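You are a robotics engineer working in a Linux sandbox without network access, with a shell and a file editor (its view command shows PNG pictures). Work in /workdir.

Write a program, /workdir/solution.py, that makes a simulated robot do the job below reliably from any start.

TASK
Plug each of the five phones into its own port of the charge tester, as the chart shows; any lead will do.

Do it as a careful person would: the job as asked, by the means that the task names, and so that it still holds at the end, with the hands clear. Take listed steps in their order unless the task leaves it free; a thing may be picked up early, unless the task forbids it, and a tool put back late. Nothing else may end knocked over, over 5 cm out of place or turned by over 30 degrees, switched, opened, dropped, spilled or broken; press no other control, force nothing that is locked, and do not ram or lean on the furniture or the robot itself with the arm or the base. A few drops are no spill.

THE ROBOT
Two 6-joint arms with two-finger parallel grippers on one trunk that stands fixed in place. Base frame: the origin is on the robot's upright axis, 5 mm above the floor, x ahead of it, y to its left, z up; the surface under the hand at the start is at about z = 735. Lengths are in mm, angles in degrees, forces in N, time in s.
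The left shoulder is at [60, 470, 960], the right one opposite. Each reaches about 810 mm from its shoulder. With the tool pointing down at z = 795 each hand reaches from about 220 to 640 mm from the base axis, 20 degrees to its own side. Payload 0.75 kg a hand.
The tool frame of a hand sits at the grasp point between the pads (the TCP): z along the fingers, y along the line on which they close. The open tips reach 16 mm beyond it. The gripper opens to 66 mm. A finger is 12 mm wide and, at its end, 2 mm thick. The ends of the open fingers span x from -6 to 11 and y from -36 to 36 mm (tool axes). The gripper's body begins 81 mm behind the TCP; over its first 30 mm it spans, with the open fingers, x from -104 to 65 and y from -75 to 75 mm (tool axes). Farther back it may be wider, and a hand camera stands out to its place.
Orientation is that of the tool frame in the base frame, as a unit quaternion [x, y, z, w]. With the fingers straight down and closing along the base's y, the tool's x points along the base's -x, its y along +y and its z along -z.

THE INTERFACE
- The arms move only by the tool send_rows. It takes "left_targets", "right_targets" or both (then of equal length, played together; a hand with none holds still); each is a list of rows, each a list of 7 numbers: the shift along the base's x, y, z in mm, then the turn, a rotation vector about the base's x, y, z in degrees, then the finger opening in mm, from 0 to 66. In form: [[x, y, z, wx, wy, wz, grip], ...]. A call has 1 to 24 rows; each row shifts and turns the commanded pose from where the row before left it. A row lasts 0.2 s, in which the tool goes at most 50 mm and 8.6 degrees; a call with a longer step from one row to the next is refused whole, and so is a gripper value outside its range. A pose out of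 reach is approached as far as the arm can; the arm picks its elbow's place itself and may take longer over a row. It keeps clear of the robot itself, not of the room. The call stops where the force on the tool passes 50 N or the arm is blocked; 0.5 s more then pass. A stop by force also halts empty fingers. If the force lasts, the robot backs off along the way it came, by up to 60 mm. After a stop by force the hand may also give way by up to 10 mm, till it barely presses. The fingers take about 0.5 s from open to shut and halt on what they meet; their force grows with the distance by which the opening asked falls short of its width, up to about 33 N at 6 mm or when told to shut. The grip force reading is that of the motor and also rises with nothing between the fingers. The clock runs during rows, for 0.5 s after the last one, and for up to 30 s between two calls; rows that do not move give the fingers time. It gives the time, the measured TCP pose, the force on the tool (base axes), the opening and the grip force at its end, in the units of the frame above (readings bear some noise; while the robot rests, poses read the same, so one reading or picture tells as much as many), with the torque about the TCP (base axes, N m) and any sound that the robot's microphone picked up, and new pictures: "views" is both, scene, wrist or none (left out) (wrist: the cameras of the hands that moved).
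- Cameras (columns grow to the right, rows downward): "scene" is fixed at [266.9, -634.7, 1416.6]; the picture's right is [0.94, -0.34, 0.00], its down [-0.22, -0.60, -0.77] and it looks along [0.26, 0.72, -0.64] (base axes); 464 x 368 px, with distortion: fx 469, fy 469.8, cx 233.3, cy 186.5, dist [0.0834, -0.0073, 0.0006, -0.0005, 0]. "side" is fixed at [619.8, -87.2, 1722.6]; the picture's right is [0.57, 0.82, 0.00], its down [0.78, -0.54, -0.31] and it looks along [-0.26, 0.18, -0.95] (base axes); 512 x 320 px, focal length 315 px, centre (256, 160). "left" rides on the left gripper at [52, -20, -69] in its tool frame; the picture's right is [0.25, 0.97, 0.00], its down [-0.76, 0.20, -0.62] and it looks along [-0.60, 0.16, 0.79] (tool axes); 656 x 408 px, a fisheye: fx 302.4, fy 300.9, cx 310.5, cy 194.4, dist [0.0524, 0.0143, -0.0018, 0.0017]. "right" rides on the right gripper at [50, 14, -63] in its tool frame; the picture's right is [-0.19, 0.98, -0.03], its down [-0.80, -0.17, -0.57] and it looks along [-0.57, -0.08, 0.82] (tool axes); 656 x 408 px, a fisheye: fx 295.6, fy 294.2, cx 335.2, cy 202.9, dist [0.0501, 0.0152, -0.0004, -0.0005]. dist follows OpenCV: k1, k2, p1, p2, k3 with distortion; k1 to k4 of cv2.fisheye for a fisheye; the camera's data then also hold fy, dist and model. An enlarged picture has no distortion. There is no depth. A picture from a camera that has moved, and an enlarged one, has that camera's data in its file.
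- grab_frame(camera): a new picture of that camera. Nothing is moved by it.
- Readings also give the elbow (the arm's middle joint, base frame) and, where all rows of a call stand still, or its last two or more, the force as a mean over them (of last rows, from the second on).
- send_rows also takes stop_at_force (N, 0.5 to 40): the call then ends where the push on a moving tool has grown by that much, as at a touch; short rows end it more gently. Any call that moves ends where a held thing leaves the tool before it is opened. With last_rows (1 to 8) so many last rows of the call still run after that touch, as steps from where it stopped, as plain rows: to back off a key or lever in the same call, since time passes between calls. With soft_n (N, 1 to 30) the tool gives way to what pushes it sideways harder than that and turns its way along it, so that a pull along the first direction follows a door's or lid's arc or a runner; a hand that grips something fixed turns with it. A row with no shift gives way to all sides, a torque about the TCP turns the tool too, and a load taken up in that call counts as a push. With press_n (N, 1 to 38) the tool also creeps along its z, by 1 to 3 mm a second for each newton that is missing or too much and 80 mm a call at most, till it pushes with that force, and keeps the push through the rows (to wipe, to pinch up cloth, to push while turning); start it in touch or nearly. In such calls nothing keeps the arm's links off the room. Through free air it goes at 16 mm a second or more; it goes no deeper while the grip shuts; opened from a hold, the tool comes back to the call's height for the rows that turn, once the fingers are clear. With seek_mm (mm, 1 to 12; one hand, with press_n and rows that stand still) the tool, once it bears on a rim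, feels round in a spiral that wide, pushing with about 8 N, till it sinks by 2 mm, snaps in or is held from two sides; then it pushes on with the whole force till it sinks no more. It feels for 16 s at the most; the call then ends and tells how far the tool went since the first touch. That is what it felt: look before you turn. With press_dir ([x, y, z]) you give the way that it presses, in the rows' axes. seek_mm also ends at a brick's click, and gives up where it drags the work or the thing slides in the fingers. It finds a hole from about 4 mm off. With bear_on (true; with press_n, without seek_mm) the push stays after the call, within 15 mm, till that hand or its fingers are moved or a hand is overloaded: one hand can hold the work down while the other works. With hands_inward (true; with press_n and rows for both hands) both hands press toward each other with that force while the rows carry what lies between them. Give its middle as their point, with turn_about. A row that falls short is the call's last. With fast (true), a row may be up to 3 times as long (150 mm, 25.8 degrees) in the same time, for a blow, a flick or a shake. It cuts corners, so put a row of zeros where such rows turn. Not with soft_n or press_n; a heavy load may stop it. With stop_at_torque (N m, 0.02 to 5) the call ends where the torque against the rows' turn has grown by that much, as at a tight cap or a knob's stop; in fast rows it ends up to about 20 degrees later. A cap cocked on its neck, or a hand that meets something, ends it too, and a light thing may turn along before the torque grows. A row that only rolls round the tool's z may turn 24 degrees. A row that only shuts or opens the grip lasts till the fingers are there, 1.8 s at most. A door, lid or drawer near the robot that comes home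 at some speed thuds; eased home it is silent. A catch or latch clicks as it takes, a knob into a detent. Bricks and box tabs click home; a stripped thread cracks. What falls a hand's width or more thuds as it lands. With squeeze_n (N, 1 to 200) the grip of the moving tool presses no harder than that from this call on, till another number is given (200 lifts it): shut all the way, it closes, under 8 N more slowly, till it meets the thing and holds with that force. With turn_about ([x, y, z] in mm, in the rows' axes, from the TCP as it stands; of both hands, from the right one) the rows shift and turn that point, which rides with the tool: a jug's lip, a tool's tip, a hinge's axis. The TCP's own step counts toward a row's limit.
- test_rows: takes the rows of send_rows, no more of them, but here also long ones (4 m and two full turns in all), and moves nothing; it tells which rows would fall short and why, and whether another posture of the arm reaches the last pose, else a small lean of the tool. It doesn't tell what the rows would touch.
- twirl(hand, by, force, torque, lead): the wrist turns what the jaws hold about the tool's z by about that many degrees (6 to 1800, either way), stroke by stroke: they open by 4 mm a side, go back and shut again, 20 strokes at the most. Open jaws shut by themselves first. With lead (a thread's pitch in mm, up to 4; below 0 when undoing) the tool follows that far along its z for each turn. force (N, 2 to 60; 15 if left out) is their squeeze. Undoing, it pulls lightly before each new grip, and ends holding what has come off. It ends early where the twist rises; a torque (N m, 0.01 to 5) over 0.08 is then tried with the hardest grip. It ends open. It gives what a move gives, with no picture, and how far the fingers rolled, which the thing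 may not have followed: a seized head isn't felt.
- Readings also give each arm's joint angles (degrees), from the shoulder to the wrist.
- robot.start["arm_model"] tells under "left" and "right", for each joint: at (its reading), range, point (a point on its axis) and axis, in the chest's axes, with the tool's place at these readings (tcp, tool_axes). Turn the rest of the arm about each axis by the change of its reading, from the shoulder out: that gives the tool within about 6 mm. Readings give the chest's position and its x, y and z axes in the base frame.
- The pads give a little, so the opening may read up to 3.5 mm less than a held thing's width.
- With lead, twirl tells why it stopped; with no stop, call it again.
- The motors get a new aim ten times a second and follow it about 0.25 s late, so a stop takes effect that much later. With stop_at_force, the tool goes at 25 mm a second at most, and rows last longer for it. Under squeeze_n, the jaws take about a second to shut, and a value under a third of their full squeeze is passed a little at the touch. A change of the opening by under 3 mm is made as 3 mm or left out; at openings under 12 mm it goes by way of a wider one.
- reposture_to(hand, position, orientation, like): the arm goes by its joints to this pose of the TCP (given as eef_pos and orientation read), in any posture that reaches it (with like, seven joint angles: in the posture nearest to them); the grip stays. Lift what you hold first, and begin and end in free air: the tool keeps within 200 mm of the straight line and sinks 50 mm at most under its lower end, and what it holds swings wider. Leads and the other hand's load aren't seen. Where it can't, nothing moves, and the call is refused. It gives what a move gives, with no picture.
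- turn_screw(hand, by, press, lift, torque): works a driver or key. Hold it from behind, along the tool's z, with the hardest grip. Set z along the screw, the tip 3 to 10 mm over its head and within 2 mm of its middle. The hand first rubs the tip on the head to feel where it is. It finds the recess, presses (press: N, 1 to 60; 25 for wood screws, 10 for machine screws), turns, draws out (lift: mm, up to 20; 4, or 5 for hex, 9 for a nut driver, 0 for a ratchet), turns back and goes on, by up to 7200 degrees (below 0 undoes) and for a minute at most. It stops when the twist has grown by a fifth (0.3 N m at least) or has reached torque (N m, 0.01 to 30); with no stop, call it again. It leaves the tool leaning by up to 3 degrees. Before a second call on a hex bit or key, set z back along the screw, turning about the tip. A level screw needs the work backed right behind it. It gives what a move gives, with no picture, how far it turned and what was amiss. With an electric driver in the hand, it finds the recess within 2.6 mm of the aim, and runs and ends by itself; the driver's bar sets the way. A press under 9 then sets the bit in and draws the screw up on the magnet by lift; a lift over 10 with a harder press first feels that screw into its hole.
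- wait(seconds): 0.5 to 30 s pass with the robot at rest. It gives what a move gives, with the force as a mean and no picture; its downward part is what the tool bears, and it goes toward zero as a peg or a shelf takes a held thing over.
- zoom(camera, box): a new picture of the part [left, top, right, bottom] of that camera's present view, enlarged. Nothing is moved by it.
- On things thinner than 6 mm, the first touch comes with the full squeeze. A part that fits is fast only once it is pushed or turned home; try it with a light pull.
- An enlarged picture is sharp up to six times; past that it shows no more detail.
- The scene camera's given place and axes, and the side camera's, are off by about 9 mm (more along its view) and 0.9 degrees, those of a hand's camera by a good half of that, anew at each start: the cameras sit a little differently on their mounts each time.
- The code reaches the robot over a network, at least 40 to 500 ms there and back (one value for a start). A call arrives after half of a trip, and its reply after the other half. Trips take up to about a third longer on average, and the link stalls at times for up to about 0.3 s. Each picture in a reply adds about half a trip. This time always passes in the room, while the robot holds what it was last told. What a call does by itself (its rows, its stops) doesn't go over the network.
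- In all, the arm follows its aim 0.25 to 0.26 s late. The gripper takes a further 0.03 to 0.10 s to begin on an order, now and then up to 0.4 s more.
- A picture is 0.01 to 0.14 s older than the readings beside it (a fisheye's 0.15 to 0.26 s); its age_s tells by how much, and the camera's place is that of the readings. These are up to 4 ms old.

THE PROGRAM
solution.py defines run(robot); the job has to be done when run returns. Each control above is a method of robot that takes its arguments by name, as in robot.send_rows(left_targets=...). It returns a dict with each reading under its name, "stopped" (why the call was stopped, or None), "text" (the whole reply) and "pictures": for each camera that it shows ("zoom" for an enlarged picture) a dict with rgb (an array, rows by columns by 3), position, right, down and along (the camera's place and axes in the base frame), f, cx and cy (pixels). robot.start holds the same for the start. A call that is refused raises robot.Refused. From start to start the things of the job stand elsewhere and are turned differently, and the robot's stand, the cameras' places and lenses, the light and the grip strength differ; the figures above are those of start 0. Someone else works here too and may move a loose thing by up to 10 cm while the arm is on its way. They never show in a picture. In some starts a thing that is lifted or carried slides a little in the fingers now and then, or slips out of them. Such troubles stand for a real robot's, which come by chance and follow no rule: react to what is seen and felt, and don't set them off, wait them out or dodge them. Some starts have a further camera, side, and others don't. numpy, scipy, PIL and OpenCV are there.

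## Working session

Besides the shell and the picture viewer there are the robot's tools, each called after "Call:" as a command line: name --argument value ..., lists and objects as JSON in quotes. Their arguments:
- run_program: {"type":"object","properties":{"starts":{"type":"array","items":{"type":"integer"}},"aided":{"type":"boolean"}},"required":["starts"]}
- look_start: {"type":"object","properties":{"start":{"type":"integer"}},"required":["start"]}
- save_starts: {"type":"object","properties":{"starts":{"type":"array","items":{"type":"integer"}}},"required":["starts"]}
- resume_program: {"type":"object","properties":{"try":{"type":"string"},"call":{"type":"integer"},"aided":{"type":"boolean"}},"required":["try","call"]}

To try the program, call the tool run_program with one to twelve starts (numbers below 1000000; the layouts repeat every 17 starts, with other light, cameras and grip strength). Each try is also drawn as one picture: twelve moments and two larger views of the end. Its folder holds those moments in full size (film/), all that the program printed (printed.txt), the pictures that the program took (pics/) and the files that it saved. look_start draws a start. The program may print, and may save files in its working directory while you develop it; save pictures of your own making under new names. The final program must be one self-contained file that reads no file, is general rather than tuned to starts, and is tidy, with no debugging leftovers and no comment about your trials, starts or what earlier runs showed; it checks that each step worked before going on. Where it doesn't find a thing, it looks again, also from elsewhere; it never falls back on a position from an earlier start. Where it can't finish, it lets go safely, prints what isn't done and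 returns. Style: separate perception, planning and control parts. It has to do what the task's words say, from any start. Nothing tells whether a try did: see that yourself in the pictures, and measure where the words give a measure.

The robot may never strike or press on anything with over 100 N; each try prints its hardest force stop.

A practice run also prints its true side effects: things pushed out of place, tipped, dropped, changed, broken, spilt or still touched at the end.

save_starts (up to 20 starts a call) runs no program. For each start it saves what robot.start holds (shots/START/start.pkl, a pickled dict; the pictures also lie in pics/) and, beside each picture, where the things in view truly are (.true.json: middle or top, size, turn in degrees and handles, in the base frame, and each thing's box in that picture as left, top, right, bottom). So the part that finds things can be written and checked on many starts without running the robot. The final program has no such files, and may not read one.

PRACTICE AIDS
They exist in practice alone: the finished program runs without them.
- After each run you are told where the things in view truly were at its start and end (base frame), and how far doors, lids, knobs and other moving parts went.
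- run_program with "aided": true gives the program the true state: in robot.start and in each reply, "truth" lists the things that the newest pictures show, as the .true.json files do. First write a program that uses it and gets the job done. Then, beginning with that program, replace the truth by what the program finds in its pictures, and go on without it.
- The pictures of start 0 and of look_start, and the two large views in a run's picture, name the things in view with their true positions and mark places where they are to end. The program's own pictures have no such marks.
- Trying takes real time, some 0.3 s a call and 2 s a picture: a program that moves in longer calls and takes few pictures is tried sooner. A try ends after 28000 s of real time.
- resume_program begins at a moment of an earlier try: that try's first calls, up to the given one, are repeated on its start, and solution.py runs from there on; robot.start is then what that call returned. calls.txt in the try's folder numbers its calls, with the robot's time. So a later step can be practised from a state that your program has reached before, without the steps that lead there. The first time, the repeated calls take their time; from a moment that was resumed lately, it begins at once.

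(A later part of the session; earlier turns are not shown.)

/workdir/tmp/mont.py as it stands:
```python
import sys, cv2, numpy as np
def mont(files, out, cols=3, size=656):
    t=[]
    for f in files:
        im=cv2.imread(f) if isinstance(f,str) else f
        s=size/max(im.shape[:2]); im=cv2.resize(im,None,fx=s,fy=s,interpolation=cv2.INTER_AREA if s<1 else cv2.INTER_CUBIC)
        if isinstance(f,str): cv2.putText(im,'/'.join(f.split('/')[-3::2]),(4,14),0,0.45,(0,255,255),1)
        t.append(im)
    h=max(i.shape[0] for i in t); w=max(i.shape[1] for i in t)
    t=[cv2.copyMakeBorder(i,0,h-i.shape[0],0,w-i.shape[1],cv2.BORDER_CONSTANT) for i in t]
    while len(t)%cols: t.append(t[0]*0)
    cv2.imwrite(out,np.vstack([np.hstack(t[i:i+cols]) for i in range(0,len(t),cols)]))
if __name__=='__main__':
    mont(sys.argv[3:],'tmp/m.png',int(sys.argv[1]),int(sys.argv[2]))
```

```bash
cd /workdir && ls runs | tail -30 && ls runs/017_start54 && cat tmp/brief.sh tmp/steps.py tmp/sim.py tmp/sub.py
```

```text
008_start0
009_start0
009_start20
009_start26
010_start0
011_start39
011_start42
011_start45
012_start35
012_start36
012_start38
012_start40
012_start41
012_start45
013_start0
013_start35
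014_start0
014_start35
014_start45
015_start45
016_start35
017_start51
017_start52
017_start54
017_start56
017_start60
017_start62
017_start65
017_start66
018_start51
calls.txt
film
film.png
log.pkl
pics
printed.txt
solution.py
#!/bin/bash
for r in "$@"; do echo "== $r"; grep -h -E "^STEP|Trying|RESULT|Pressing|Error|Trouble|heard|^calls" /workdir/runs/$r/printed.txt | sed -e 's/STEP //; s/Trying anew, since the/  !/; s/ lean / l/; s/ cost / $/; s/\[16. 16.\]//; s/body@-3/b/; s/the commanded pose is now.*//; s/arm was stopped: stopped in row//; s/Pressing the plug in/  P/' | cut -c1-150; done
# steps.py RUN cols k [step numbers] -> bench maps
from sim import *
def benchof(l,rig):
    b=Bench(rig); b.marks=l['marks'].astype(float); b.hanging={rig.sockets[i]:c for i,c in l['hanging'].items()}
    for s,c in zip(rig.sockets,l['leads']): s.lead=c
    b.candidates=[Plug(WIDE if p['k']=='wide' else SLIM,p['colour'],p['frame'],p['scale'],p['merit'],p['cord'],p['marks'].astype(float)) for p in l['plugs']]; return b
if __name__=='__main__':
    st,log,rig,arms,pairs=setup(sys.argv[1]); sel=list(map(int,sys.argv[4:])); k=float(sys.argv[3]); ims=[]
    for l in log:
        if l['kind']=='step' and (not sel or l['n'] in sel):
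            im=picture(benchof(l,rig),None,k); P=apply(inverse(rig.frame),np.array(l['arrow'])); px=(np.c_[400-P[:,1],20-P[:,0]]*k).astype(int).tolist()
            cv2.arrowedLine(im,tuple(px[0]),tuple(px[1]),(0,0,255),1); cv2.putText(im,str(l['n']),(3,im.shape[0]-5),0,.6,(0,0,255),2); ims.append(im)
    tile(ims,int(sys.argv[2]))
# offline planner check: sim.py RUN lastview  -> replays top views up to lastview, prints the plan under an ideal world
from lib import *
class A:
    def __init__(s,h,m): s.name=h; s.side=1 if h=='left' else -1; s.model=m; s.chain=m.chain
def setup(run):
    st,log=load(run); rig=logrig(st,log); arms=[A(h,m) for h,m in zip(('left','right'),rig.models)]
    P=sorted(rig.phones,key=lambda p:-p.frame[1,3]); pairs=list(zip(rig.ports,[P[i] for i in (1,0,4,2,3)]))
    for a,b in pairs: b.name='phone '+a.name[-1]
    return st,log,rig,arms,pairs
def desc(s,rig):
    p=s.pinch; R=lambda F:'(%d,%d,%d)'%(*apply(inverse(rig.frame),F[:3,3])[:2],wrap(heading_of(F)-heading_of(rig.frame)))
    return '%-16s %s %s %s@%d lean %d gaps %s cost %.1f -> %s'%(str(p.plug)[:-5],R(p.plug.frame),s.arm.name[0],p.part,p.spot[0,3],p.lean,p.gaps.round(),s.cost,s.socket.name if s.rest is None else 'REST'+R(s.rest))
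def picture(bench,step=None,k=1.3):
    rig=bench.rig; im=np.full((int(330*k),int(760*k),3),255,np.uint8)
    px=lambda P:(np.c_[400-apply(inverse(rig.frame),P)[:,1],20-apply(inverse(rig.frame),P)[:,0]]*k).astype(np.int32)
    for u in px(bench.marks): cv2.circle(im,tuple(u.tolist()),0,(190,190,190),-1)
    C=dict(white=(0,180,220),blue=(255,80,0),black=(0,0,0),green=(0,160,0),purple=(200,0,160))
    for s in rig.sockets:
        cv2.polylines(im,[px(apply(s.frame,[(5,0,0),(-30 if s.lead else 0,0,0)]))],False,C.get(s.lead,(99,99,99)),6)
        if s in bench.hanging: cv2.polylines(im,[px(bench.hanging[s])],False,C.get(s.lead,(0,0,255)),2)
    for p in bench.loose_plugs():
        cv2.polylines(im,[px(p.cord)],False,C.get(p.colour,(0,0,255)),1); cv2.polylines(im,[px(p.corners[[0,1,5,4]])],True,C.get(p.colour,(0,0,255)),1+(p.kind is WIDE))
    if step:
        cv2.arrowedLine(im,*[tuple(u) for u in px(np.array([(step.pinch.plug.frame@step.pinch.spot)[:3,3],step.socket.frame[:3,3] if step.goal is None else apply(step.goal,CORNER)])).tolist()],(0,0,255),1)
    return im
def play(bench,pl,n=16,show=True):
    ims=[]; rig=bench.rig; out=[]
    for i in range(n):
        t=time.time(); s=pl.next_step(); ims.append(picture(bench,s,.7))
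        if not s: break
        out.append(s)
        if show: print(desc(s,rig),'%.1fs'%(time.time()-t))
        p=s.pinch.plug; pl.bind(p.colour,s.socket)
        if s.rest is None:
            s.socket.lead=p.colour; bench.hanging[s.socket]=hanging_course(p,s.socket,rig.table); bench.candidates=[c for c in bench.candidates if str(c)!=str(p)]
        else:
            pv=p.pivot; p.frame=s.rest; pl.moves[str(p)]+=1; pv=p.place+unit(pv-p.place)*180; p.cord=np.linspace(apply(p.frame,(-20,0,0)),pv,21)
        remark(bench)
    return ims,out
def remark(bench):
    def thick(c):
        d=np.linspace(c[:-1],c[1:],6).reshape(-1,3); return np.vstack([d+o for o in ((0,1.8,0),(0,-1.8,0))])*(1,1,0)+(0,0,bench.rig.table+2)
    L=bench.loose_plugs(); own={p:np.vstack([thick(p.cord),p.footprint]) for p in L}; H=[thick(c) for c in bench.hanging.values()]+[np.zeros((1,3))]
    bench.marks=np.vstack(list(own.values())+H)
    for p in L: p.marks=apply(inverse(p.frame),np.vstack([own[q] for q in L if q is not p]+H))
def tile(ims,cols):
    ims=ims+[ims[0]*0]*(-len(ims)%cols); cv2.imwrite('/workdir/tmp/m.png',np.vstack([np.hstack([cv2.copyMakeBorder(i,1,1,1,1,0) for i in ims[r:r+cols]]) for r in range(0,len(ims),cols)]))
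if __name__=='__main__':
    st,log,rig,arms,pairs=setup(sys.argv[1]); bench=Bench(rig)
    for l in log:
        if l['kind']=='view' and l['tag']=='look_down' and l['index']<=int(sys.argv[2]): bench.take_in(logview(l),l['width'],l['place'])
    print([(str(p),round(p.merit,2)) for p in bench.loose_plugs()]); bench.watched=[]
    tile(play(bench,Planner(arms,rig,bench,pairs))[0],3)
def sub(f,a,b,n=1):
    f='/workdir/'+f; s=open(f).read(); assert s.count(a)>=1,('missing',a); assert n==0 or s.count(a)==n,('count',s.count(a),a); open(f,'w').write(s.replace(a,b))
```

```bash
cd /workdir && for r in 54 56 65; do echo == $r; grep -E "^(STEP|Trying|Pressing|RESULT|calls)" runs/017_start$r/printed.txt | cut -c1-130; done
```

```text
== 54
STEP 0 c106 v41 white wide 0.48 (1,351,51) l cord@-44 lean 12 [16. 16.] cost -1.0 -> REST(-16,338,26)
STEP 1 c119 v43 white slim 0.48 (-19,255,61) l body@-3 lean 28 [16. 16.] cost 0.0 -> phone 2
STEP 2 c150 v48 purple slim 0.57 (3,-212,-28) r body@-7 lean 45 [16. 16.] cost 0.0 -> phone 3
Trying anew, since the right arm was stopped: stopped in row 3 (right hand): the force on the tool passed its limit at 55 N (the r
STEP 3 c166 v52 blue slim 0.58 (-43,126,-26) l body@-7 lean 28 [16.  9.] cost 0.0 -> phone 1
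STEP 4 c195 v57 green wide 0.69 (-77,-18,0) r cord@-44 lean 12 [16. 16.] cost 1.2 -> REST(-107,-18,0)
STEP 5 c206 v58 green wide 0.68 (-107,-21,-1) r body@-3 lean 28 [16. 16.] cost 0.0 -> port 5
STEP 6 c237 v63 black wide 0.63 (-91,59,-11) l body@-3 lean 34 [16. 16.] cost 0.0 -> port 4
Pressing the plug in port 4 home.
Pressing the plug in port 4 home.
STEP 7 c305 v70 blue wide 0.59 (-17,114,-23) l cord@-44 lean 12 [16. 16.] cost 1.2 -> REST(-43,128,-23)
STEP 8 c318 v72 white wide 0.47 (-36,348,33) l body@-3 lean 28 [16. 16.] cost 0.5 -> port 2
STEP 9 c351 v78 green slim 0.64 (-123,-142,31) r body@-3 lean 22 [16. 16.] cost 1.2 -> REST(-77,-134,13)
STEP 10 c368 v82 purple wide 0.57 (-22,-139,37) r cord@-44 lean 12 [16. 16.] cost 1.2 -> REST(-36,-156,62)
STEP 11 c379 v83 green slim 0.64 (-76,-134,13) r body@-3 lean 28 [16. 16.] cost 0.0 -> phone 5
STEP 12 c406 v88 purple wide 0.57 (-22,-171,31) r cord@-44 lean 12 [16. 15.] cost 0.3 -> REST(-70,-177,-7)
STEP 13 c417 v89 purple wide 0.61 (-76,-152,27) r body@-3 lean 22 [16. 16.] cost 0.8 -> REST(-49,-182,19)
STEP 14 c432 v92 purple wide 0.63 (-47,-183,17) r body@-3 lean 28 [16. 16.] cost 0.0 -> port 3
STEP 15 c460 v97 purple slim 0.57 (-6,-212,-38) r cord@-43 lean 12 [16. 16.] cost 1.9 -> REST(-30,-194,-38)
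STEP 16 c471 v98 purple slim 0.57 (-31,-191,-39) r body@-3 lean 28 [16. 16.] cost 2.5 -> phone 3
STEP 17 c502 v103 blue wide 0.59 (-13,112,-34) l cord@-44 lean 12 [16. 16.] cost 2.2 -> REST(-37,130,-34)
STEP 18 c513 v104 blue wide 0.69 (-34,133,-24) l cord@-44 lean 12 [16. 16.] cost 6.3 -> REST(-66,159,-43)
STEP 19 c524 v105 blue wide 0.63 (-33,172,-7) l body@-3 lean 28 [16. 16.] cost 0.0 -> port 1
STEP 20 c552 v110 black slim 0.54 (-44,31,7) l cord@-43 lean 12 [16. 16.] cost 1.2 -> REST(-74,27,7)
STEP 21 c563 v111 black slim 0.56 (-69,47,26) l cord@-43 lean 12 [16. 16.] cost 2.3 -> REST(-96,33,26)
STEP 22 c574 v112 black slim 0.61 (-91,55,45) l body@-3 lean 28 [16. 16.] cost 0.0 -> phone 4
Pressing the plug in port 3 home.
RESULT empty [] steps 29 sweeps 1 [('blue', 'blue'), ('white', 'white'), ('purple', 'purple'), ('black', 'black'), ('green', 'gree
calls 671 real 1608 cpu 137 sim 1492
== 56
STEP 0 c106 v41 green slim 0.65 (-57,-43,10) r body@-3 lean 28 [16. 16.] cost 0.0 -> phone 5
STEP 1 c144 v48 black slim 0.53 (2,139,39) l cord@-43 lean 12 [16. 16.] cost -0.3 -> REST(-21,125,24)
STEP 2 c159 v51 blue slim 0.63 (-127,90,23) l cord@-73 lean 12 [16. 16.] cost 0.9 -> REST(-206,87,23)
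Trying anew, since the fingers closed to 3.6 mm, which is not the blue slim plug.
STEP 3 c176 v54 blue wide 0.67 (-130,160,-7) l cord@-44 lean 12 [16. 16.] cost 0.9 -> REST(-200,190,-31)
STEP 4 c193 v58 black wide 0.58 (-17,216,31) l body@-3 lean 22 [16. 16.] cost 0.9 -> REST(-50,261,27)
STEP 5 c212 v62 green wide 0.72 (-95,-29,2) r cord@-44 lean 12 [16. 16.] cost 1.2 -> REST(-125,-31,2)
STEP 6 c225 v64 purple wide 0.64 (-9,-208,-6) r cord@-44 lean 12 [16. 16.] cost 1.2 -> REST(-38,-204,-6)
STEP 7 c236 v65 purple wide 0.66 (-38,-204,-8) r cord@-44 lean 12 [16. 16.] cost 1.9 -> REST(-67,-199,-8)
STEP 8 c249 v67 green wide 0.72 (-121,-24,13) r cord@-44 lean 12 [16. 16.] cost 2.2 -> REST(-150,-31,13)
STEP 9 c260 v68 green wide 0.71 (-145,-25,25) r cord@-44 lean 12 [16. 16.] cost 2.9 -> REST(-172,-38,25)
STEP 10 c273 v70 purple slim 0.63 (4,-296,-7) r body@-3 lean 34 [16. 13.] cost 2.4 -> phone 3
STEP 11 c306 v76 blue slim 0.64 (-124,96,17) l cord@-43 lean 12 [16. 16.] cost 3.9 -> REST(-172,48,62)
STEP 12 c327 v82 black wide 0.65 (-92,211,44) l body@-3 lean 22 [16. 16.] cost 2.0 -> REST(-50,165,25)
STEP 13 c344 v86 blue wide 0.72 (-183,224,22) l cord@-44 lean 12 [16. 16.] cost 2.2 -> REST(-210,212,22)
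STEP 14 c355 v87 blue wide 0.70 (-211,214,26) l cord@-44 lean 12 [16. 16.] cost 3.2 -> REST(-237,200,26)
STEP 15 c366 v88 blue wide 0.71 (-237,202,29) l cord@-44 lean 12 [16. 16.] cost 4.2 -> REST(-263,187,29)
STEP 16 c381 v90 green wide 0.69 (-171,-29,34) r cord@-44 lean 12 [16. 16.] cost 4.2 -> REST(-191,-47,49)
STEP 17 c392 v91 green wide 0.68 (-182,-52,35) r cord@-44 lean 12 [16. 16.] cost 5.0 -> REST(-206,-69,35)
STEP 18 c405 v93 purple wide 0.69 (-50,-186,0) r cord@-44 lean 12 [16. 16.] cost 3.2 -> REST(-77,-191,15)
STEP 19 c418 v95 purple wide 0.61 (-76,-197,0) r body@0 lean 28 [16. 16.] cost 3.6 -> port 3
STEP 20 c449 v100 blue wide 0.70 (-263,189,30) l cord@-44 lean 12 [16. 16.] cost 5.2 -> REST(-288,173,30)
STEP 21 c466 v104 blue slim 0.60 (-149,30,8) l cord@-119 lean 12 [16. 16.] cost 4.6 -> REST(-206,46,-16)
STEP 22 c477 v105 blue slim 0.63 (-190,84,1) l body@-3 lean 28 [16. 16.] cost 0.0 -> phone 1
STEP 23 c504 v110 black wide 0.64 (-58,162,12) l body@-3 lean 45 [16. 16.] cost 0.0 -> port 4
STEP 24 c532 v115 black slim 0.50 (-21,69,31) l body@-3 lean 28 [16. 16.] cost 2.9 -> phone 4
STEP 25 c559 v120 white wide 0.60 (-82,304,-26) l body@-3 lean 22 [16. 16.] cost 1.0 -> port 2
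STEP 26 c591 v127 blue wide 0.62 (-267,262,113) l body@-3 lean 28 [16. 16.] cost 0.0 -> port 1
STEP 27 c622 v133 green wide 0.67 (-185,36,22) l cord@-68 lean 12 [16. 16.] cost 5.9 -> REST(-211,16,47)
STEP 28 c633 v134 green wide 0.69 (-197,35,29) r body@-7 lean 28 [16. 16.] cost 2.7 -> port 5
STEP 29 c703 v152 white slim 0.56 (-12,189,37) l cord@-57 lean 12 [16. 16.] cost 4.4 -> REST(-32,182,17)
STEP 30 c716 v153 white slim 0.55 (-33,194,35) l body@-3 lean 28 [16. 16.] cost 0.0 -> phone 2
Pressing the plug in the phone for port 1 home.
RESULT empty [] steps 37 sweeps 3 [('blue', 'blue'), ('white', 'white'), ('purple', 'purple'), ('black', 'black'), ('green', 'gree
calls 824 real 2397 cpu 369 sim 2065
== 65
STEP 0 c110 v42 white wide 0.40 (-45,309,32) l body@-3 lean 34 [16. 16.] cost -11.4 -> REST(-190,-87,-65)
STEP 1 c133 v46 purple slim 0.56 (-65,-185,32) r body@-3 lean 16 [16. 16.] cost 0.0 -> phone 3
STEP 2 c163 v51 white slim 0.54 (-43,194,22) l body@-3 lean 28 [16. 16.] cost 0.1 -> phone 2
STEP 3 c194 v56 purple wide 0.65 (-84,-170,12) r cord@-43 lean 12 [16. 16.] cost 1.2 -> REST(-113,-177,12)
STEP 4 c209 v59 green slim 0.64 (-59,-105,-40) r cord@-43 lean 12 [16. 16.] cost 1.2 -> REST(-79,-96,-14)
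STEP 5 c224 v62 green wide 0.59 (-94,-33,-43) r cord@-43 lean 12 [16. 16.] cost 1.2 -> REST(-116,-18,-28)
STEP 6 c251 v67 black slim 0.44 (-72,33,-12) l body@-3 lean 22 [16. 16.] cost 1.4 -> REST(-162,284,61)
STEP 7 c270 v72 black wide 0.62 (-61,117,12) r body@-3 lean 45 [16. 16.] cost 0.4 -> port 4
STEP 8 c303 v78 purple wide 0.62 (-110,-164,19) r cord@-43 lean 12 [16. 16.] cost 2.2 -> REST(-137,-174,19)
STEP 9 c318 v80 blue wide 0.58 (-112,135,-15) l body@0 lean 34 [16. 16.] cost 1.7 -> port 1
STEP 10 c349 v85 purple wide 0.59 (-137,-126,61) r cord@-43 lean 12 [16. 16.] cost 3.2 -> REST(-151,-152,61)
STEP 11 c360 v86 purple wide 0.58 (-151,-151,59) r cord@-43 lean 12 [16. 16.] cost 4.2 -> REST(-166,-177,59)
STEP 12 c371 v87 purple wide 0.59 (-169,-173,59) r cord@-43 lean 12 [16. 16.] cost 5.2 -> REST(-183,-199,59)
STEP 13 c382 v88 purple wide 0.62 (-190,-190,68) r cord@-43 lean 12 [16. 16.] cost 6.2 -> REST(-201,-218,68)
STEP 14 c413 v94 blue slim 0.56 (-120,133,6) l cord@-98 lean 12 [16. 16.] cost 1.1 -> REST(-171,113,19)
STEP 15 c430 v97 white wide 0.57 (-183,-4,-78) r body@-3 lean 28 [16. 16.] cost 0.0 -> port 2
STEP 16 c490 v105 purple wide 0.62 (-208,-207,80) r cord@-43 lean 12 [16. 16.] cost 7.2 -> REST(-213,-236,80)
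STEP 17 c501 v106 purple wide 0.63 (-224,-229,92) r cord@-43 lean 12 [16. 16.] cost 8.2 -> REST(-222,-259,92)
STEP 18 c512 v107 purple wide 0.61 (-232,-254,102) r cord@-43 lean 12 [16. 16.] cost 9.2 -> REST(-222,-273,127)
STEP 19 c523 v108 purple wide 0.59 (-210,-266,105) r cord@-43 lean 12 [12. 16.] cost 10.2 -> REST(-199,-285,130)
STEP 20 c542 v112 black slim 0.39 (-9,128,22) l body@-3 lean 40 [16. 16.] cost 0.0 -> phone 4
Trying anew, since the black slim plug does not lie as it seemed to.
STEP 21 c553 v115 black slim 0.40 (-8,126,27) r cord@-43 lean 25 [16. 16.] cost 1.5 -> REST(-29,120,1)
Trying anew, since the fingers closed to 0.0 mm, which is not the black slim plug.
STEP 22 c569 v116 black slim 0.36 (-23,130,24) l body@-3 lean 28 [16. 16.] cost 2.5 -> phone 4
Pressing the plug in the phone for port 4 home.
STEP 23 c642 v126 green slim 0.54 (-83,-80,-51) r body@-3 lean 28 [16. 16.] cost 1.8 -> phone 5
STEP 24 c686 v133 blue slim 0.43 (-165,115,33) l cord@-43 lean 12 [16. 16.] cost 1.9 -> REST(-214,81,33)
STEP 25 c697 v134 blue slim 0.59 (-171,59,14) l cord@-43 lean 12 [16. 16.] cost 2.9 -> REST(-229,43,14)
STEP 26 c713 v136 blue slim 0.68 (-195,-8,-33) l body@-7 lean 28 [11. 16.] cost 0.0 -> phone 1
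STEP 27 c747 v141 green wide 0.58 (-60,-76,-53) r cord@-43 lean 12 [16. 16.] cost 2.2 -> REST(-78,-52,-53)
STEP 28 c758 v142 green wide 0.59 (-79,-59,-59) r cord@-43 lean 12 [16. 16.] cost 3.3 -> REST(-94,-33,-59)
STEP 29 c773 v144 green wide 0.58 (-92,-42,-64) l cord@-122 lean 12 [16. 16.] cost 4.1 -> REST(-106,-19,-58)
STEP 30 c791 v146 green wide 0.57 (-102,-19,-59) l cord@-106 lean 12 [16. 16.] cost 6.1 -> REST(-115,-4,-47)
STEP 31 c805 v147 green wide 0.57 (-108,-8,-51) r body@-3 lean 28 [16.  1.] cost 8.0 -> port 5
STEP 32 c835 v152 purple wide 0.59 (-190,-277,105) r body@-3 lean 28 [ 1. 16.] cost 8.0 -> port 3
RESULT empty [] steps 36 sweeps 1 [('blue', 'blue'), ('white', 'white'), ('purple', 'purple'), ('black', 'black'), ('green', 'gree
calls 890 real 2605 cpu 309 sim 2198
```

```bash
cd /workdir && for r in 51 52 60 62 66; do echo == $r; grep -E "^(STEP|Trying|Pressing|RESULT|calls)|heard|Trouble" runs/017_start$r/printed.txt | sed -e 's/STEP //; s/Trying anew, since the/  !/; s/ lean / l/; s/ cost / $/; s/\[16. 16.\]//; s/body@-3/b/; s/c[0-9]* v[0-9]* //; s/Pressing the plug in/  P/' | cut -c1-90; done
```

```text
== 51
0 green slim 0.59 (-51,-53,-11) r b l28  $0.0 -> phone 5
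1 blue slim 0.66 (-66,136,-19) l cord@-43 l12  $1.0 -> REST(-141,162,-19)
2 purple wide 0.66 (-76,-171,-17) r cord@-43 l12  $1.0 -> REST(-118,-166,1)
3 purple slim 0.56 (-92,-194,-9) r b l28  $0.6 -> phone 3
4 white wide 0.59 (-9,300,-11) l cord@-43 l0  $1.1 -> REST(-76,336,-36)
5 black wide 0.58 (-87,57,-48) l cord@-43 l12  $-1.5 -> REST(-153,76,-2)
6 white slim 0.59 (-36,238,-15) l b l28  $0.0 -> phone 2
7 blue slim 0.64 (-109,126,-25) l b l28  $0.0 -> phone 1
8 white wide 0.58 (-68,356,-12) l b l10  $1.0 -> port 2
  ! left arm was stopped: stopped in row 3 (left hand): the force on the tool passed its l
  P port 2 home.
9 green wide 0.59 (-86,23,37) r b l28  $0.0 -> port 5
10 black slim 0.56 (-164,29,-28) l cord@-43 l12  $1.2 -> REST(-214,61,-28)
11 black wide 0.61 (-170,59,-55) l b l22  $0.6 -> REST(-148,-14,-39)
12 black wide 0.60 (-148,-14,-57) r b l28  $0.4 -> port 4
13 purple wide 0.63 (-114,-170,-36) r cord@-105 l0  $2.3 -> REST(-173,-179,-11)
14 purple wide 0.62 (-200,-154,39) r cord@-43 l12  $1.0 -> REST(-212,-173,65)
15 purple wide 0.62 (-199,-182,45) r cord@-43 l12  $2.0 -> REST(-215,-204,60)
16 purple wide 0.63 (-208,-205,52) r cord@-43 l12  $3.0 -> REST(-225,-230,52)
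17 purple wide 0.64 (-230,-219,68) r b l28  $0.0 -> port 3
18 blue wide 0.65 (-28,150,-41) l b l22 [ 3. 16.] $5.1 -> port 1
19 black slim 0.62 (-245,-54,-67) l b l28  $0.0 -> phone 4
Trying anew, since a finger did not get down beside the black slim plug.
20 black slim 0.62 (-245,-54,-67) l b l28  $2.5 -> phone 4
Trying anew, since a finger did not get down beside the black slim plug.
21 black slim 0.61 (-245,-54,-67) r cord@-43 l12  $2.3 -> REST(-254,-26,-67)
Trying anew, since a finger did not get down beside the black slim plug.
22 black slim 0.62 (-245,-54,-67) r cord@-43 l12  $4.8 -> REST(-254,-26,-67)
Trying anew, since a finger did not get down beside the black slim plug.
23 black slim 0.61 (-245,-54,-67) l b l28  $5.0 -> phone 4
Trying anew, since a finger did not get down beside the black slim plug.
24 black slim 0.61 (-245,-54,-67) r cord@-43 l12  $7.2 -> REST(-254,-26,-67)
Trying anew, since a finger did not get down beside the black slim plug.
25 black slim 0.62 (-245,-54,-67) l b l28  $7.5 -> phone 4
Trying anew, since a finger did not get down beside the black slim plug.
26 black slim 0.62 (-245,-54,-67) r cord@-43 l12  $9.6 -> REST(-254,-26,-67)
Trying anew, since a finger did not get down beside the black slim plug.
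27 black slim 0.62 (-245,-54,-67) l b l28  $10.0 -> phone 4
Trying anew, since a finger did not get down beside the black slim plug.
28 black slim 0.62 (-245,-54,-67) r cord@-43 l12  $12.0 -> REST(-254,-26,-67)
Trying anew, since a finger did not get down beside the black slim plug.
29 black slim 0.62 (-245,-54,-67) l b l28  $12.5 -> phone 4
Trying anew, since a finger did not get down beside the black slim plug.
30 black slim 0.61 (-245,-54,-67) r cord@-43 l12  $14.4 -> REST(-254,-26,-67)
Trying anew, since a finger did not get down beside the black slim plug.
31 black slim 0.62 (-245,-54,-67) l b l28  $15.0 -> phone 4
Trying anew, since a finger did not get down beside the black slim plug.
32 black slim 0.61 (-245,-54,-67) r cord@-43 l12  $16.9 -> REST(-254,-26,-67)
Trying anew, since a finger did not get down beside the black slim plug.
33 black slim 0.62 (-245,-54,-67) l b l28  $17.5 -> phone 4
Trying anew, since a finger did not get down beside the black slim plug.
34 black slim 0.61 (-245,-54,-67) r cord@-43 l12  $19.4 -> REST(-254,-26,-67)
Trying anew, since a finger did not get down beside the black slim plug.
35 black slim 0.62 (-245,-54,-67) l b l28  $20.0 -> phone 4
Trying anew, since a finger did not get down beside the black slim plug.
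36 black slim 0.61 (-245,-54,-67) r cord@-43 l12  $21.9 -> REST(-254,-25,-67)
Trying anew, since a finger did not get down beside the black slim plug.
37 black slim 0.63 (-245,-54,-67) l b l28  $22.5 -> phone 4
Trying anew, since a finger did not get down beside the black slim plug.
38 black slim 0.62 (-245,-54,-67) r cord@-43 l12  $24.4 -> REST(-254,-26,-67)
Trying anew, since a finger did not get down beside the black slim plug.
39 black slim 0.62 (-245,-54,-67) l b l28  $25.0 -> phone 4
Trying anew, since a finger did not get down beside the black slim plug.
RESULT empty ['the phone for port 4'] steps 40 sweeps 1 [('blue', 'blue'), ('white', 'whit
calls 895 real 1931 cpu 251 sim 1888
== 52
0 black slim 0.49 (-24,15,-6) r cord@-70 l12  $-12.6 -> REST(-103,3,-6)
1 purple slim 0.63 (-14,-182,11) r b l28  $0.0 -> phone 3
2 green slim 0.62 (-39,-61,17) r b l22  $1.2 -> REST(-50,56,46)
3 white slim 0.53 (-180,245,34) l b l28  $0.0 -> phone 2
4 blue wide 0.66 (-8,216,2) l cord@-44 l12  $1.2 -> REST(-51,193,42)
5 white wide 0.49 (-105,231,-59) l cord@-43 l12  $-1.0 -> REST(-112,257,-74)
6 blue slim 0.62 (-30,150,4) l cord@-43 l12 [13. 16.] $1.2 -> REST(-102,125,29)
7 blue slim 0.64 (-97,107,4) l cord@-43 l12  $2.4 -> REST(-142,104,4)
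8 blue slim 0.64 (-137,97,-1) l b l28  $0.0 -> phone 1
9 green wide 0.65 (-43,-14,-8) r b l28  $0.0 -> port 5
10 purple wide 0.63 (-39,-139,29) r b l22  $0.4 -> port 3
11 green slim 0.57 (-71,41,59) r b l28  $0.0 -> phone 5
   [call 403] ['heard: pop']
15 black wide 0.59 (-97,80,29) r b l28  $0.5 -> port 4
16 blue wide 0.70 (-43,164,-41) l b l28 [16.  1.] $8.0 -> port 1
17 white wide 0.50 (-107,256,-82) l b l45  $3.7 -> port 2
  ! left arm cannot reach.
18 white wide 0.52 (-64,249,-72) l b l22  $5.4 -> REST(-63,248,-67)
19 white wide 0.58 (-63,247,-67) l cord@-137 l12 [16.  8.] $5.5 -> REST(-70,272,-62)
20 white wide 0.49 (-67,270,-67) l b l45  $6.2 -> port 2
  ! left arm cannot reach.
21 white wide 0.54 (-89,244,-69) l cord@-43 l12  $4.3 -> REST(-97,272,-69)
22 white wide 0.52 (-101,270,-88) l cord@-122 l12 [16. 15.] $5.3 -> REST(-99,300,-88)
23 white wide 0.62 (-89,291,-94) l body@0 l45  $10.1 -> port 2
  ! left arm cannot reach.
24 white wide 0.50 (-103,244,-69) l cord@-43 l12  $6.2 -> REST(-110,273,-69)
25 white wide 0.52 (-117,269,-94) l cord@-43 l12  $7.2 -> REST(-116,297,-79)
26 white wide 0.46 (-131,296,-117) l cord@-137 l12  $8.2 -> REST(-118,323,-117)
27 white wide 0.59 (-105,310,-118) l cord@-83 l12 [16. 15.] $9.7 -> REST(-96,328,-103)
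28 white wide 0.61 (-86,311,-111) l cord@-67 l12  $10.0 -> REST(-38,368,-132)
29 white wide 0.52 (-5,333,-93) l cord@-44 l12  $10.2 -> REST(-1,363,-93)
30 black slim 0.62 (-44,12,14) r b l34 [16.  6.] $10.0 -> REST(-77,164,55)
Trying anew, since a finger did not get down beside the black slim plug.
31 black slim 0.54 (-40,13,14) r body@-7 l34 [16. 15.] $11.1 -> REST(-77,152,54)
   [call 744] ['heard: pop']
35 white wide 0.53 (7,354,-81) l b l45  $8.3 -> port 2
  ! left arm cannot reach.
36 white wide 0.60 (-91,328,-103) l cord@-59 l12  $11.9 -> REST(-44,373,-142)
37 white wide 0.55 (-67,362,-154) l cord@-44 l12  $13.1 -> REST(-12,370,-176)
38 purple wide 0.46 (-39,152,0) l b l22  $-0.5 -> REST(-50,164,52)
  ! fingers closed to 17.2 mm, which is not the purple wide plug.
39 purple wide 0.48 (-42,149,-1) l b l22  $2.3 -> REST(-133,212,63)
  ! fingers closed to 17.0 mm, which is not the purple wide plug.
RESULT empty ['port 2', 'port 3', 'the phone for port 3', 'the phone for port 4'] steps 40
calls 909 real 2320 cpu 322 sim 2043
== 60
0 green wide 0.49 (-81,-4,44) r body@0 l22  $0.0 -> port 5
1 purple slim 0.63 (-48,-254,-6) r b l28  $0.0 -> phone 3
  ! right arm was stopped: stopped in row 5 (right hand): the force on the tool passed its
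2 white slim 0.47 (-116,224,-50) l b l10  $0.0 -> phone 2
3 blue slim 0.57 (-70,48,-64) l b l28  $0.0 -> phone 1
4 blue wide 0.62 (-15,141,3) l cord@-43 l12  $1.2 -> REST(-45,140,3)
5 purple wide 0.59 (-67,-153,19) r b l22  $1.3 -> REST(-49,-170,17)
6 green slim 0.59 (-104,-129,-4) r b l28  $0.0 -> phone 5
7 purple wide 0.64 (-50,-172,17) r b l22  $1.0 -> port 3
8 purple slim 0.58 (-16,-211,-21) r cord@-43 l12  $1.9 -> REST(-44,-200,-21)
9 purple slim 0.59 (-45,-201,-26) r b l28  $2.5 -> phone 3
10 blue wide 0.66 (-43,137,-8) l cord@-43 l12  $2.2 -> REST(-65,135,17)
11 black wide 0.58 (-160,187,85) l cord@-94 l12  $1.9 -> REST(-207,122,85)
12 white wide 0.47 (-115,247,-72) l cord@-43 l12  $1.2 -> REST(-134,304,-72)
13 white wide 0.46 (-122,313,-50) l cord@-43 l12  $-0.0 -> REST(-136,337,-64)
14 white wide 0.43 (-119,349,-34) l b l10  $1.1 -> REST(-119,345,10)
15 white wide 0.46 (-121,345,10) l b l45  $0.6 -> port 2
16 black slim 0.55 (-93,0,-5) l body@-7 l28  $7.5 -> phone 4
17 black wide 0.58 (-191,139,74) r b l16 [ 5. 16.] $2.2 -> port 4
  ! right arm was stopped: stopped in row 5 (right hand): the force on the tool passed its
18 blue wide 0.54 (-52,115,-48) l cord@-118 l12 [ 7. 16.] $10.5 -> REST(-78,131,-63)
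  ! fingers closed to 0.0 mm, which is not the blue wide plug.
RESULT empty ['port 1'] steps 19 sweeps 10 [(None, 'blue'), ('white', 'white'), ('purple',
calls 696 real 1688 cpu 293 sim 1421
== 62
0 purple wide 0.62 (-5,-168,-40) r cord@-43 l12  $-0.8 -> REST(-25,-159,-14)
1 white wide 0.54 (-79,274,36) l body@0 l34  $-0.5 -> REST(-92,165,8)
2 white slim 0.45 (-65,238,15) l b l28  $0.0 -> phone 2
3 purple slim 0.56 (-49,-229,-69) r b l28  $0.0 -> phone 3
4 green wide 0.59 (-92,2,39) r cord@-43 l12  $1.5 -> REST(-159,-9,-5)
5 blue slim 0.57 (-130,112,-11) r cord@-89 l12 [12. 16.] $1.2 -> REST(-191,115,18)
6 blue slim 0.58 (-191,78,-5) r cord@-72 l12  $2.1 -> REST(-257,113,-24)
7 blue slim 0.64 (-248,115,-19) l b l40  $2.1 -> phone 1
8 black slim 0.53 (-76,24,0) r b l40  $2.5 -> phone 4
  P the phone for port 4 home.
  P the phone for port 4 home.
9 green wide 0.60 (-164,28,57) r cord@-43 l12  $2.2 -> REST(-180,3,57)
10 purple wide 0.57 (-18,-179,-47) r cord@-43 l12  $2.2 -> REST(-37,-168,-21)
11 purple wide 0.61 (-44,-184,-44) r b l28  $0.0 -> port 3
12 green wide 0.60 (-175,7,61) r cord@-43 l12  $3.2 -> REST(-191,-14,46)
13 white wide 0.48 (-61,169,-51) l b l34  $1.5 -> REST(-176,69,-72)
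14 green wide 0.60 (-193,0,57) r cord@-43 l12  $4.2 -> REST(-209,-24,57)
15 green wide 0.60 (-199,-10,54) r cord@-43 l12  $5.2 -> REST(-216,-34,54)
16 green wide 0.59 (-206,-18,54) r cord@-43 l12  $6.2 -> REST(-223,-42,54)
17 black wide 0.56 (-75,38,-46) r b l28  $6.0 -> port 4
18 white wide 0.54 (-170,61,-99) r b l22  $5.9 -> port 2
19 green wide 0.61 (-214,-26,56) r cord@-43 l12  $7.2 -> REST(-230,-51,56)
20 green wide 0.60 (-222,-36,58) r b l16 [ 1. 16.] $8.0 -> port 5
21 green slim 0.52 (-106,-24,49) r cord@-128 l12  $3.6 -> REST(-159,-47,25)
22 green slim 0.54 (-150,-49,24) r cord@-90 l12 [16. 15.] $2.1 -> REST(-212,-50,-6)
  ! fingers closed to 0.0 mm, which is not the green slim plug.
23 green slim 0.55 (-149,-49,23) r cord@-90 l12  $4.6 -> REST(-211,-49,-7)
24 green slim 0.58 (-175,-50,0) r cord@-43 l12  $5.7 -> REST(-235,-49,0)
25 green slim 0.59 (-228,-68,-21) r b l28  $0.0 -> phone 5
26 blue wide 0.60 (-119,111,-60) l body@-7 l34 [ 6. -3.] $18.5 -> REST(-190,9,-68)
Trying anew, since a finger did not get down beside the blue wide plug.
27 blue wide 0.66 (-129,113,-67) r b l0 [14.  1.] $20.6 -> REST(-190,9,-70)
28 blue wide 0.68 (-191,9,-78) l cord@-87 l25  $2.3 -> REST(-207,69,-48)
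29 blue wide 0.68 (-250,80,-96) l cord@-43 l12  $1.0 -> REST(-251,102,-71)
30 blue wide 0.65 (-272,105,-106) l cord@-43 l12  $3.1 -> REST(-269,127,-80)
31 blue wide 0.56 (-292,133,-117) r cord@-43 l12  $8.6 -> REST(-276,148,-142)
32 blue wide 0.52 (-263,133,-115) l cord@-43 l12  $9.6 -> REST(-247,148,-141)
33 blue wide 0.49 (-230,133,-114) l cord@-43 l12  $11.7 -> REST(-215,159,-114)
34 blue wide 0.53 (-215,160,-117) l cord@-43 l12  $13.5 -> REST(-208,181,-92)
35 blue wide 0.57 (-228,188,-119) l cord@-43 l12  $15.3 -> REST(-221,209,-93)
36 blue wide 0.59 (-243,215,-125) l cord@-43 l12  $16.6 -> REST(-225,228,-151)
37 blue wide 0.55 (-214,211,-131) l cord@-43 l12  $18.4 -> REST(-203,230,-105)
38 blue wide 0.60 (-222,236,-134) l cord@-43 l12  $19.4 -> REST(-202,246,-159)
39 blue wide 0.56 (-195,227,-137) l b l22  $20.3 -> REST(-190,117,-98)
RESULT empty ['port 1'] steps 40 sweeps 1 [(None, 'blue'), ('white', 'white'), ('purple', 
calls 946 real 2486 cpu 299 sim 2247
== 66
0 green slim 0.65 (-119,-63,-9) l b l22  $-7.7 -> REST(-162,-195,-49)
1 white slim 0.52 (-52,235,38) l b l22  $1.1 -> REST(-49,260,31)
2 green wide 0.68 (-107,-24,-8) l cord@-44 l12  $1.2 -> REST(-149,-25,10)
3 blue slim 0.57 (-96,125,92) l cord@-44 l12 [12. 16.] $2.1 -> REST(-134,59,68)
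4 blue wide 0.57 (-111,66,46) l cord@-60 l12 [16. 14.] $2.0 -> REST(-184,51,25)
5 blue slim 0.62 (-173,73,65) l b l22  $0.1 -> phone 1
6 black slim 0.58 (-70,24,31) l b l28  $0.0 -> phone 4
7 blue wide 0.64 (-127,148,-38) l cord@-113 l12  $1.9 -> REST(-198,171,-24)
    raise Trouble(f"the {self.name} arm was stopped: {reply['stopped']}")
<run_path>.Trouble: the left arm was stopped: stopped in row 3 (left hand): the force on t
calls 262 real 728 cpu 116 sim 571
```

View /workdir/runs/017_start54/film.png

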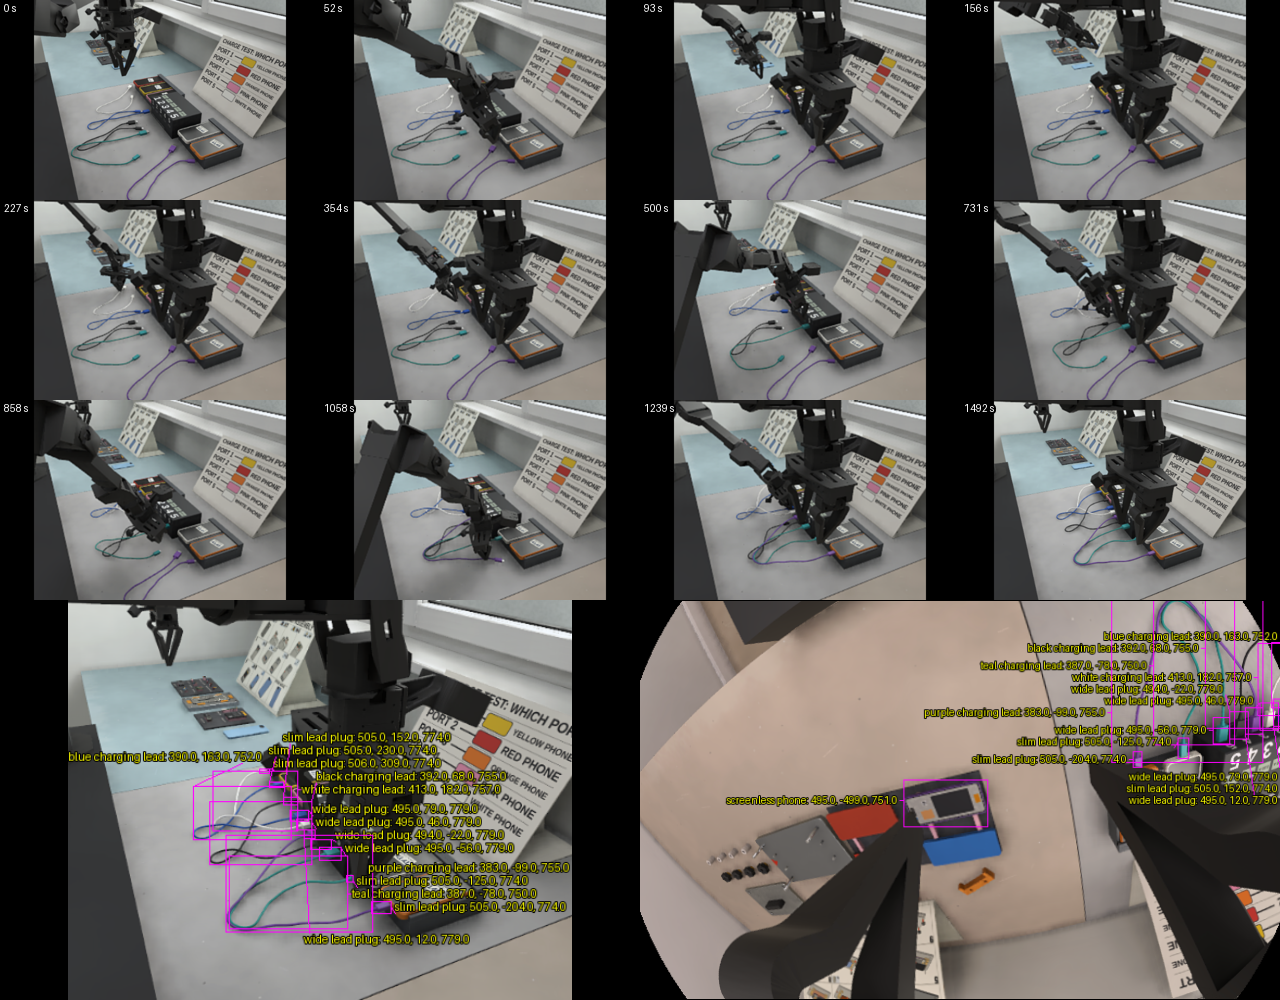

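```bash
cd /workdir && cat dev/e15.py; head -c 1500 runs/018_start51/printed.txt; echo; for r in 51 52 54 56 60 62 65 66; do echo -n "$r: "; awk '/^STEP/{k=$6; part=($0 ~ /body@/)} /width/{ if(part) printf "%s%s ", substr(k,1,1), $4}' runs/017_start$r/printed.txt; echo; done; cat tmp/trail.py; cat tmp/lib.py
```

```text
def body(robot):
    arms=[Arm(robot,'left'),Arm(robot,'right')]
    for a in arms: a.park()
    a=arms[0]; import re; shown=0
    for z in (737,800,900):
      for lean,h in ((0,0),(0,-60),(28,0),(28,-60),(28,60),(45,0),(45,-50),(12,180)):
        out=[]
        for y in (-50,50,150,250,350,450):
            T=hand_pose((400 if y>0 else 340,y,z),h,lean); x0=400 if y>0 else 340
            rows=[list(difference(T,a.command))+[20]]+[[-10,0,0,0,0,0,20]]*22
            r=robot.robot.test_rows(left_targets=[[float(v) for v in row] for row in rows])
            if shown<3 and y in (50,350): print({k:v for k,v in r.items() if k!='truth'}); shown+=1
            LOG.append(dict(kind='test',z=z,lean=lean,h=h,y=y,x0=x0,text=r['text']))
{'stopped': None, 'text': "left hand would fall short: row 18, 19, 20, 21, 22, 23 (row 18: the arm would meet the robot's body; short by 4.0 mm and 0.0 degrees; no clear posture reaches the last pose from here; it does with the tool turned by [0.0, 30.0, 0.0] degrees about the base axes)", 'left hand would fall short': "row 18, 19, 20, 21, 22, 23 (row 18: the arm would meet the robot's body; short by 4.0 mm and 0.0 degrees; no clear posture reaches the last pose from here; it does with the tool turned by [0.0, 30.0, 0.0] degrees about the base axes)", 'pictures': {}}
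{'stopped': None, 'text': "left hand would fall short: row 18, 19, 20, 21, 22, 23 (row 18: the arm would meet the robot's body; short by 3.0 mm and 0.0 degrees; no clear posture reaches the last pose from here; it does with the tool turned by [0.0, 30.0, 0.0] degrees about the base axes)", 'left hand would fall short': "row 18, 19, 20, 21, 22, 23 (row 18: the arm would meet the robot's body; short by 3.0 mm and 0.0 degrees; no clear posture reaches the last pose from here; it does with the tool turned by [0.0, 30.0, 0.0] degrees about the base axes)", 'pictures': {}}
{'stopped': None, 'text': "left hand would fall short: row 17, 18, 19, 20, 21, 22, 23 (row 17: the arm would meet the robot's body; short by 6.0 mm and 0.0 degrees; no clear posture reaches the last pose from here)", 'left hand would fall short': "row 17, 18, 19, 20, 21, 22, 23 (row 17: the arm would meet the robot's body; short by 6.0 mm and 0.0 deg
51: s-0.05 s-0.10 s-0.10 s0.10 w0.14 w0.14 w0.14 w0.04 w0.14 w0.04 w0.14 
52: s-0.15 s0.00 s0.00 s0.00 w-0.04 w-0.04 s0.00 w-0.04 w-0.04 w-0.04 w-0.04 w-0.04 w-0.04 s0.00 w-0.04 w2.06 w1.86 
54: s-0.25 s0.00 w0.18 w0.38 w0.78 w0.58 w0.18 s0.00 s0.00 w0.18 w0.18 s-0.20 w0.18 s0.00 s0.18 
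56: s-0.25 w-0.00 s0.00 w-0.00 w-0.00 s0.00 w-0.00 s0.00 w-0.00 w-0.00 w-0.00 s0.00 s0.00 
60: w0.02 s-0.25 s0.00 s0.00 w0.02 s0.00 w0.02 s0.00 w0.02 w0.02 s0.00 w0.02 
62: w0.01 s-0.25 s0.00 s0.00 s0.00 s0.00 s0.00 w0.01 w0.01 w0.01 w0.01 w0.01 s0.00 w0.01 w0.01 
65: w0.06 s-0.15 s0.00 s0.00 w0.06 w0.06 w0.06 s0.20 s0.00 s0.00 s0.00 w0.06 w0.06 
66: s0.45 s0.00 s0.00 s0.00 
from lib import *
run=sys.argv[1]; a,b=map(int,sys.argv[2:4]); st,log=load(run); rig=logrig(st,log); c=0
for l in log:
    if l['kind']=='send': l.setdefault('call',c+1)
    c=l.get('call',c)
    if l['kind']=='send' and a<=c<=b:
        M=rig.models[l['h']=='right']; T=M.tool(l['q']); p=apply(inverse(rig.frame),apply(T,CORNER))+(0,0,rig.frame[2,3]-rig.table)
        print(c,l['h'][0],p.round(1),'w',l['width'],'lag',(l['aim']-l['q']).round(1),'F',(rig.frame[:3,:3].T@l['F']).round())
    if l['kind']=='view' and a<=c<=b: print(c,'view',l['index'],l['tag'])
import pickle,sys,glob,time
sys.path.insert(0,'/workdir/tmp')
from mont import mont
import types
_src=''.join(open(f).read() for f in sorted(glob.glob('/workdir/src/[a-y]_*.py')))
open('/workdir/tmp/sol.py','w').write(_src)
from sol import *
import sol
np.set_printoptions(precision=2,suppress=True,linewidth=200)
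def picview(pic):
    T=np.eye(4); T[:3,:3]=np.array([pic['right'],pic['down'],pic['along']]).T; T[:3,3]=pic['position']
    return View(pic,T)
def bgr(view,gamma=1): return np.ascontiguousarray((255*(view.rgb[:,:,::-1]/255)**gamma).astype(np.uint8))
def draw(im,view,shape,frame,scale=1,col=(0,0,255),text=None):
    px=view.trace(shape,frame,scale)[1]
    for u,v in px: cv2.circle(im,(int(round(u*8)),int(round(v*8))),6,col,-1,cv2.LINE_AA,3)
    if text: cv2.putText(im,text,(int(px[:,0].max())+2,int(px[:,1].mean())),0,.45,col,1,cv2.LINE_AA)
def load(run):
    st,log=pickle.load(open(glob.glob('/workdir/runs/%s/log.pkl'%run)[0],'rb')); return st,log
def logview(l,model=None):
    v=View(dict(rgb=cv2.imdecode(l['png'],1),f=l['f'],cx=l['c'][0],cy=l['c'][1]),l['camera'],l['tool'])
    if model is not None:
        v.tool=model.tool(l['q']); v.camera=v.tool@inverse(l['tool'])@l['camera']
    return v
class Fake:
    def __init__(s,st,log,h):
        s.name=h; s.side=1 if h=='left' else -1; s.chain=Chain(st['arm_model'][h],np.array([0,0,960.])); s.model=TrueArm(s.chain)
        s.L=[l for l in log if l['kind']=='view' and l['h']==h]; s.i=0; s.angles=s.L[0]['q']; s.mount=inverse(s.L[0]['tool'])@s.L[0]['camera']; s.width=66
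    tool=property(lambda s:s.model.tool(s.angles))
    def move(s,*a,**k): pass
    park=grip=move
    def look(s,place,half):
        l=s.L[s.i]; s.i+=1; s.angles=l['q']; s.width=l['width']; v=logview(l); v.tool=s.tool; v.camera=s.tool@s.mount; v.l=l; return v
def resid(rig): return np.array([ (lambda T,a:T[:3,:3]@a.T@a@(apply(inverse(T),s.frame[:3,3])-e))(m.tool(q),unit(a)) for m,q,s,e,a in rig.sightings])
def logrig(st,log):
    r=[l for l in log if l['kind']=='rig'][0]; M=[TrueArm(Chain(st['arm_model'][h],np.array([0,0,960.]))) for h in ('left','right')]
    for m,e in zip(M,r['errors']): m.errors=e
    rig=Rig(M,np.array([0,1,0.]),np.zeros(3)); [rig.add_phone(0) for _ in range(5)]; rig.values=r['values']; rig.lay_out(); return rig
def trueplugs(truth):
    out=[];col=None
    for t in truth:
        if 'charging lead' in t['name']: col=t['name'].split()[0].replace('teal','green')
        if 'plug' in t['name']: out.append((col,t['name'].split()[0],np.array(t['centre']),t['yaw']+90,t))
    return out
```

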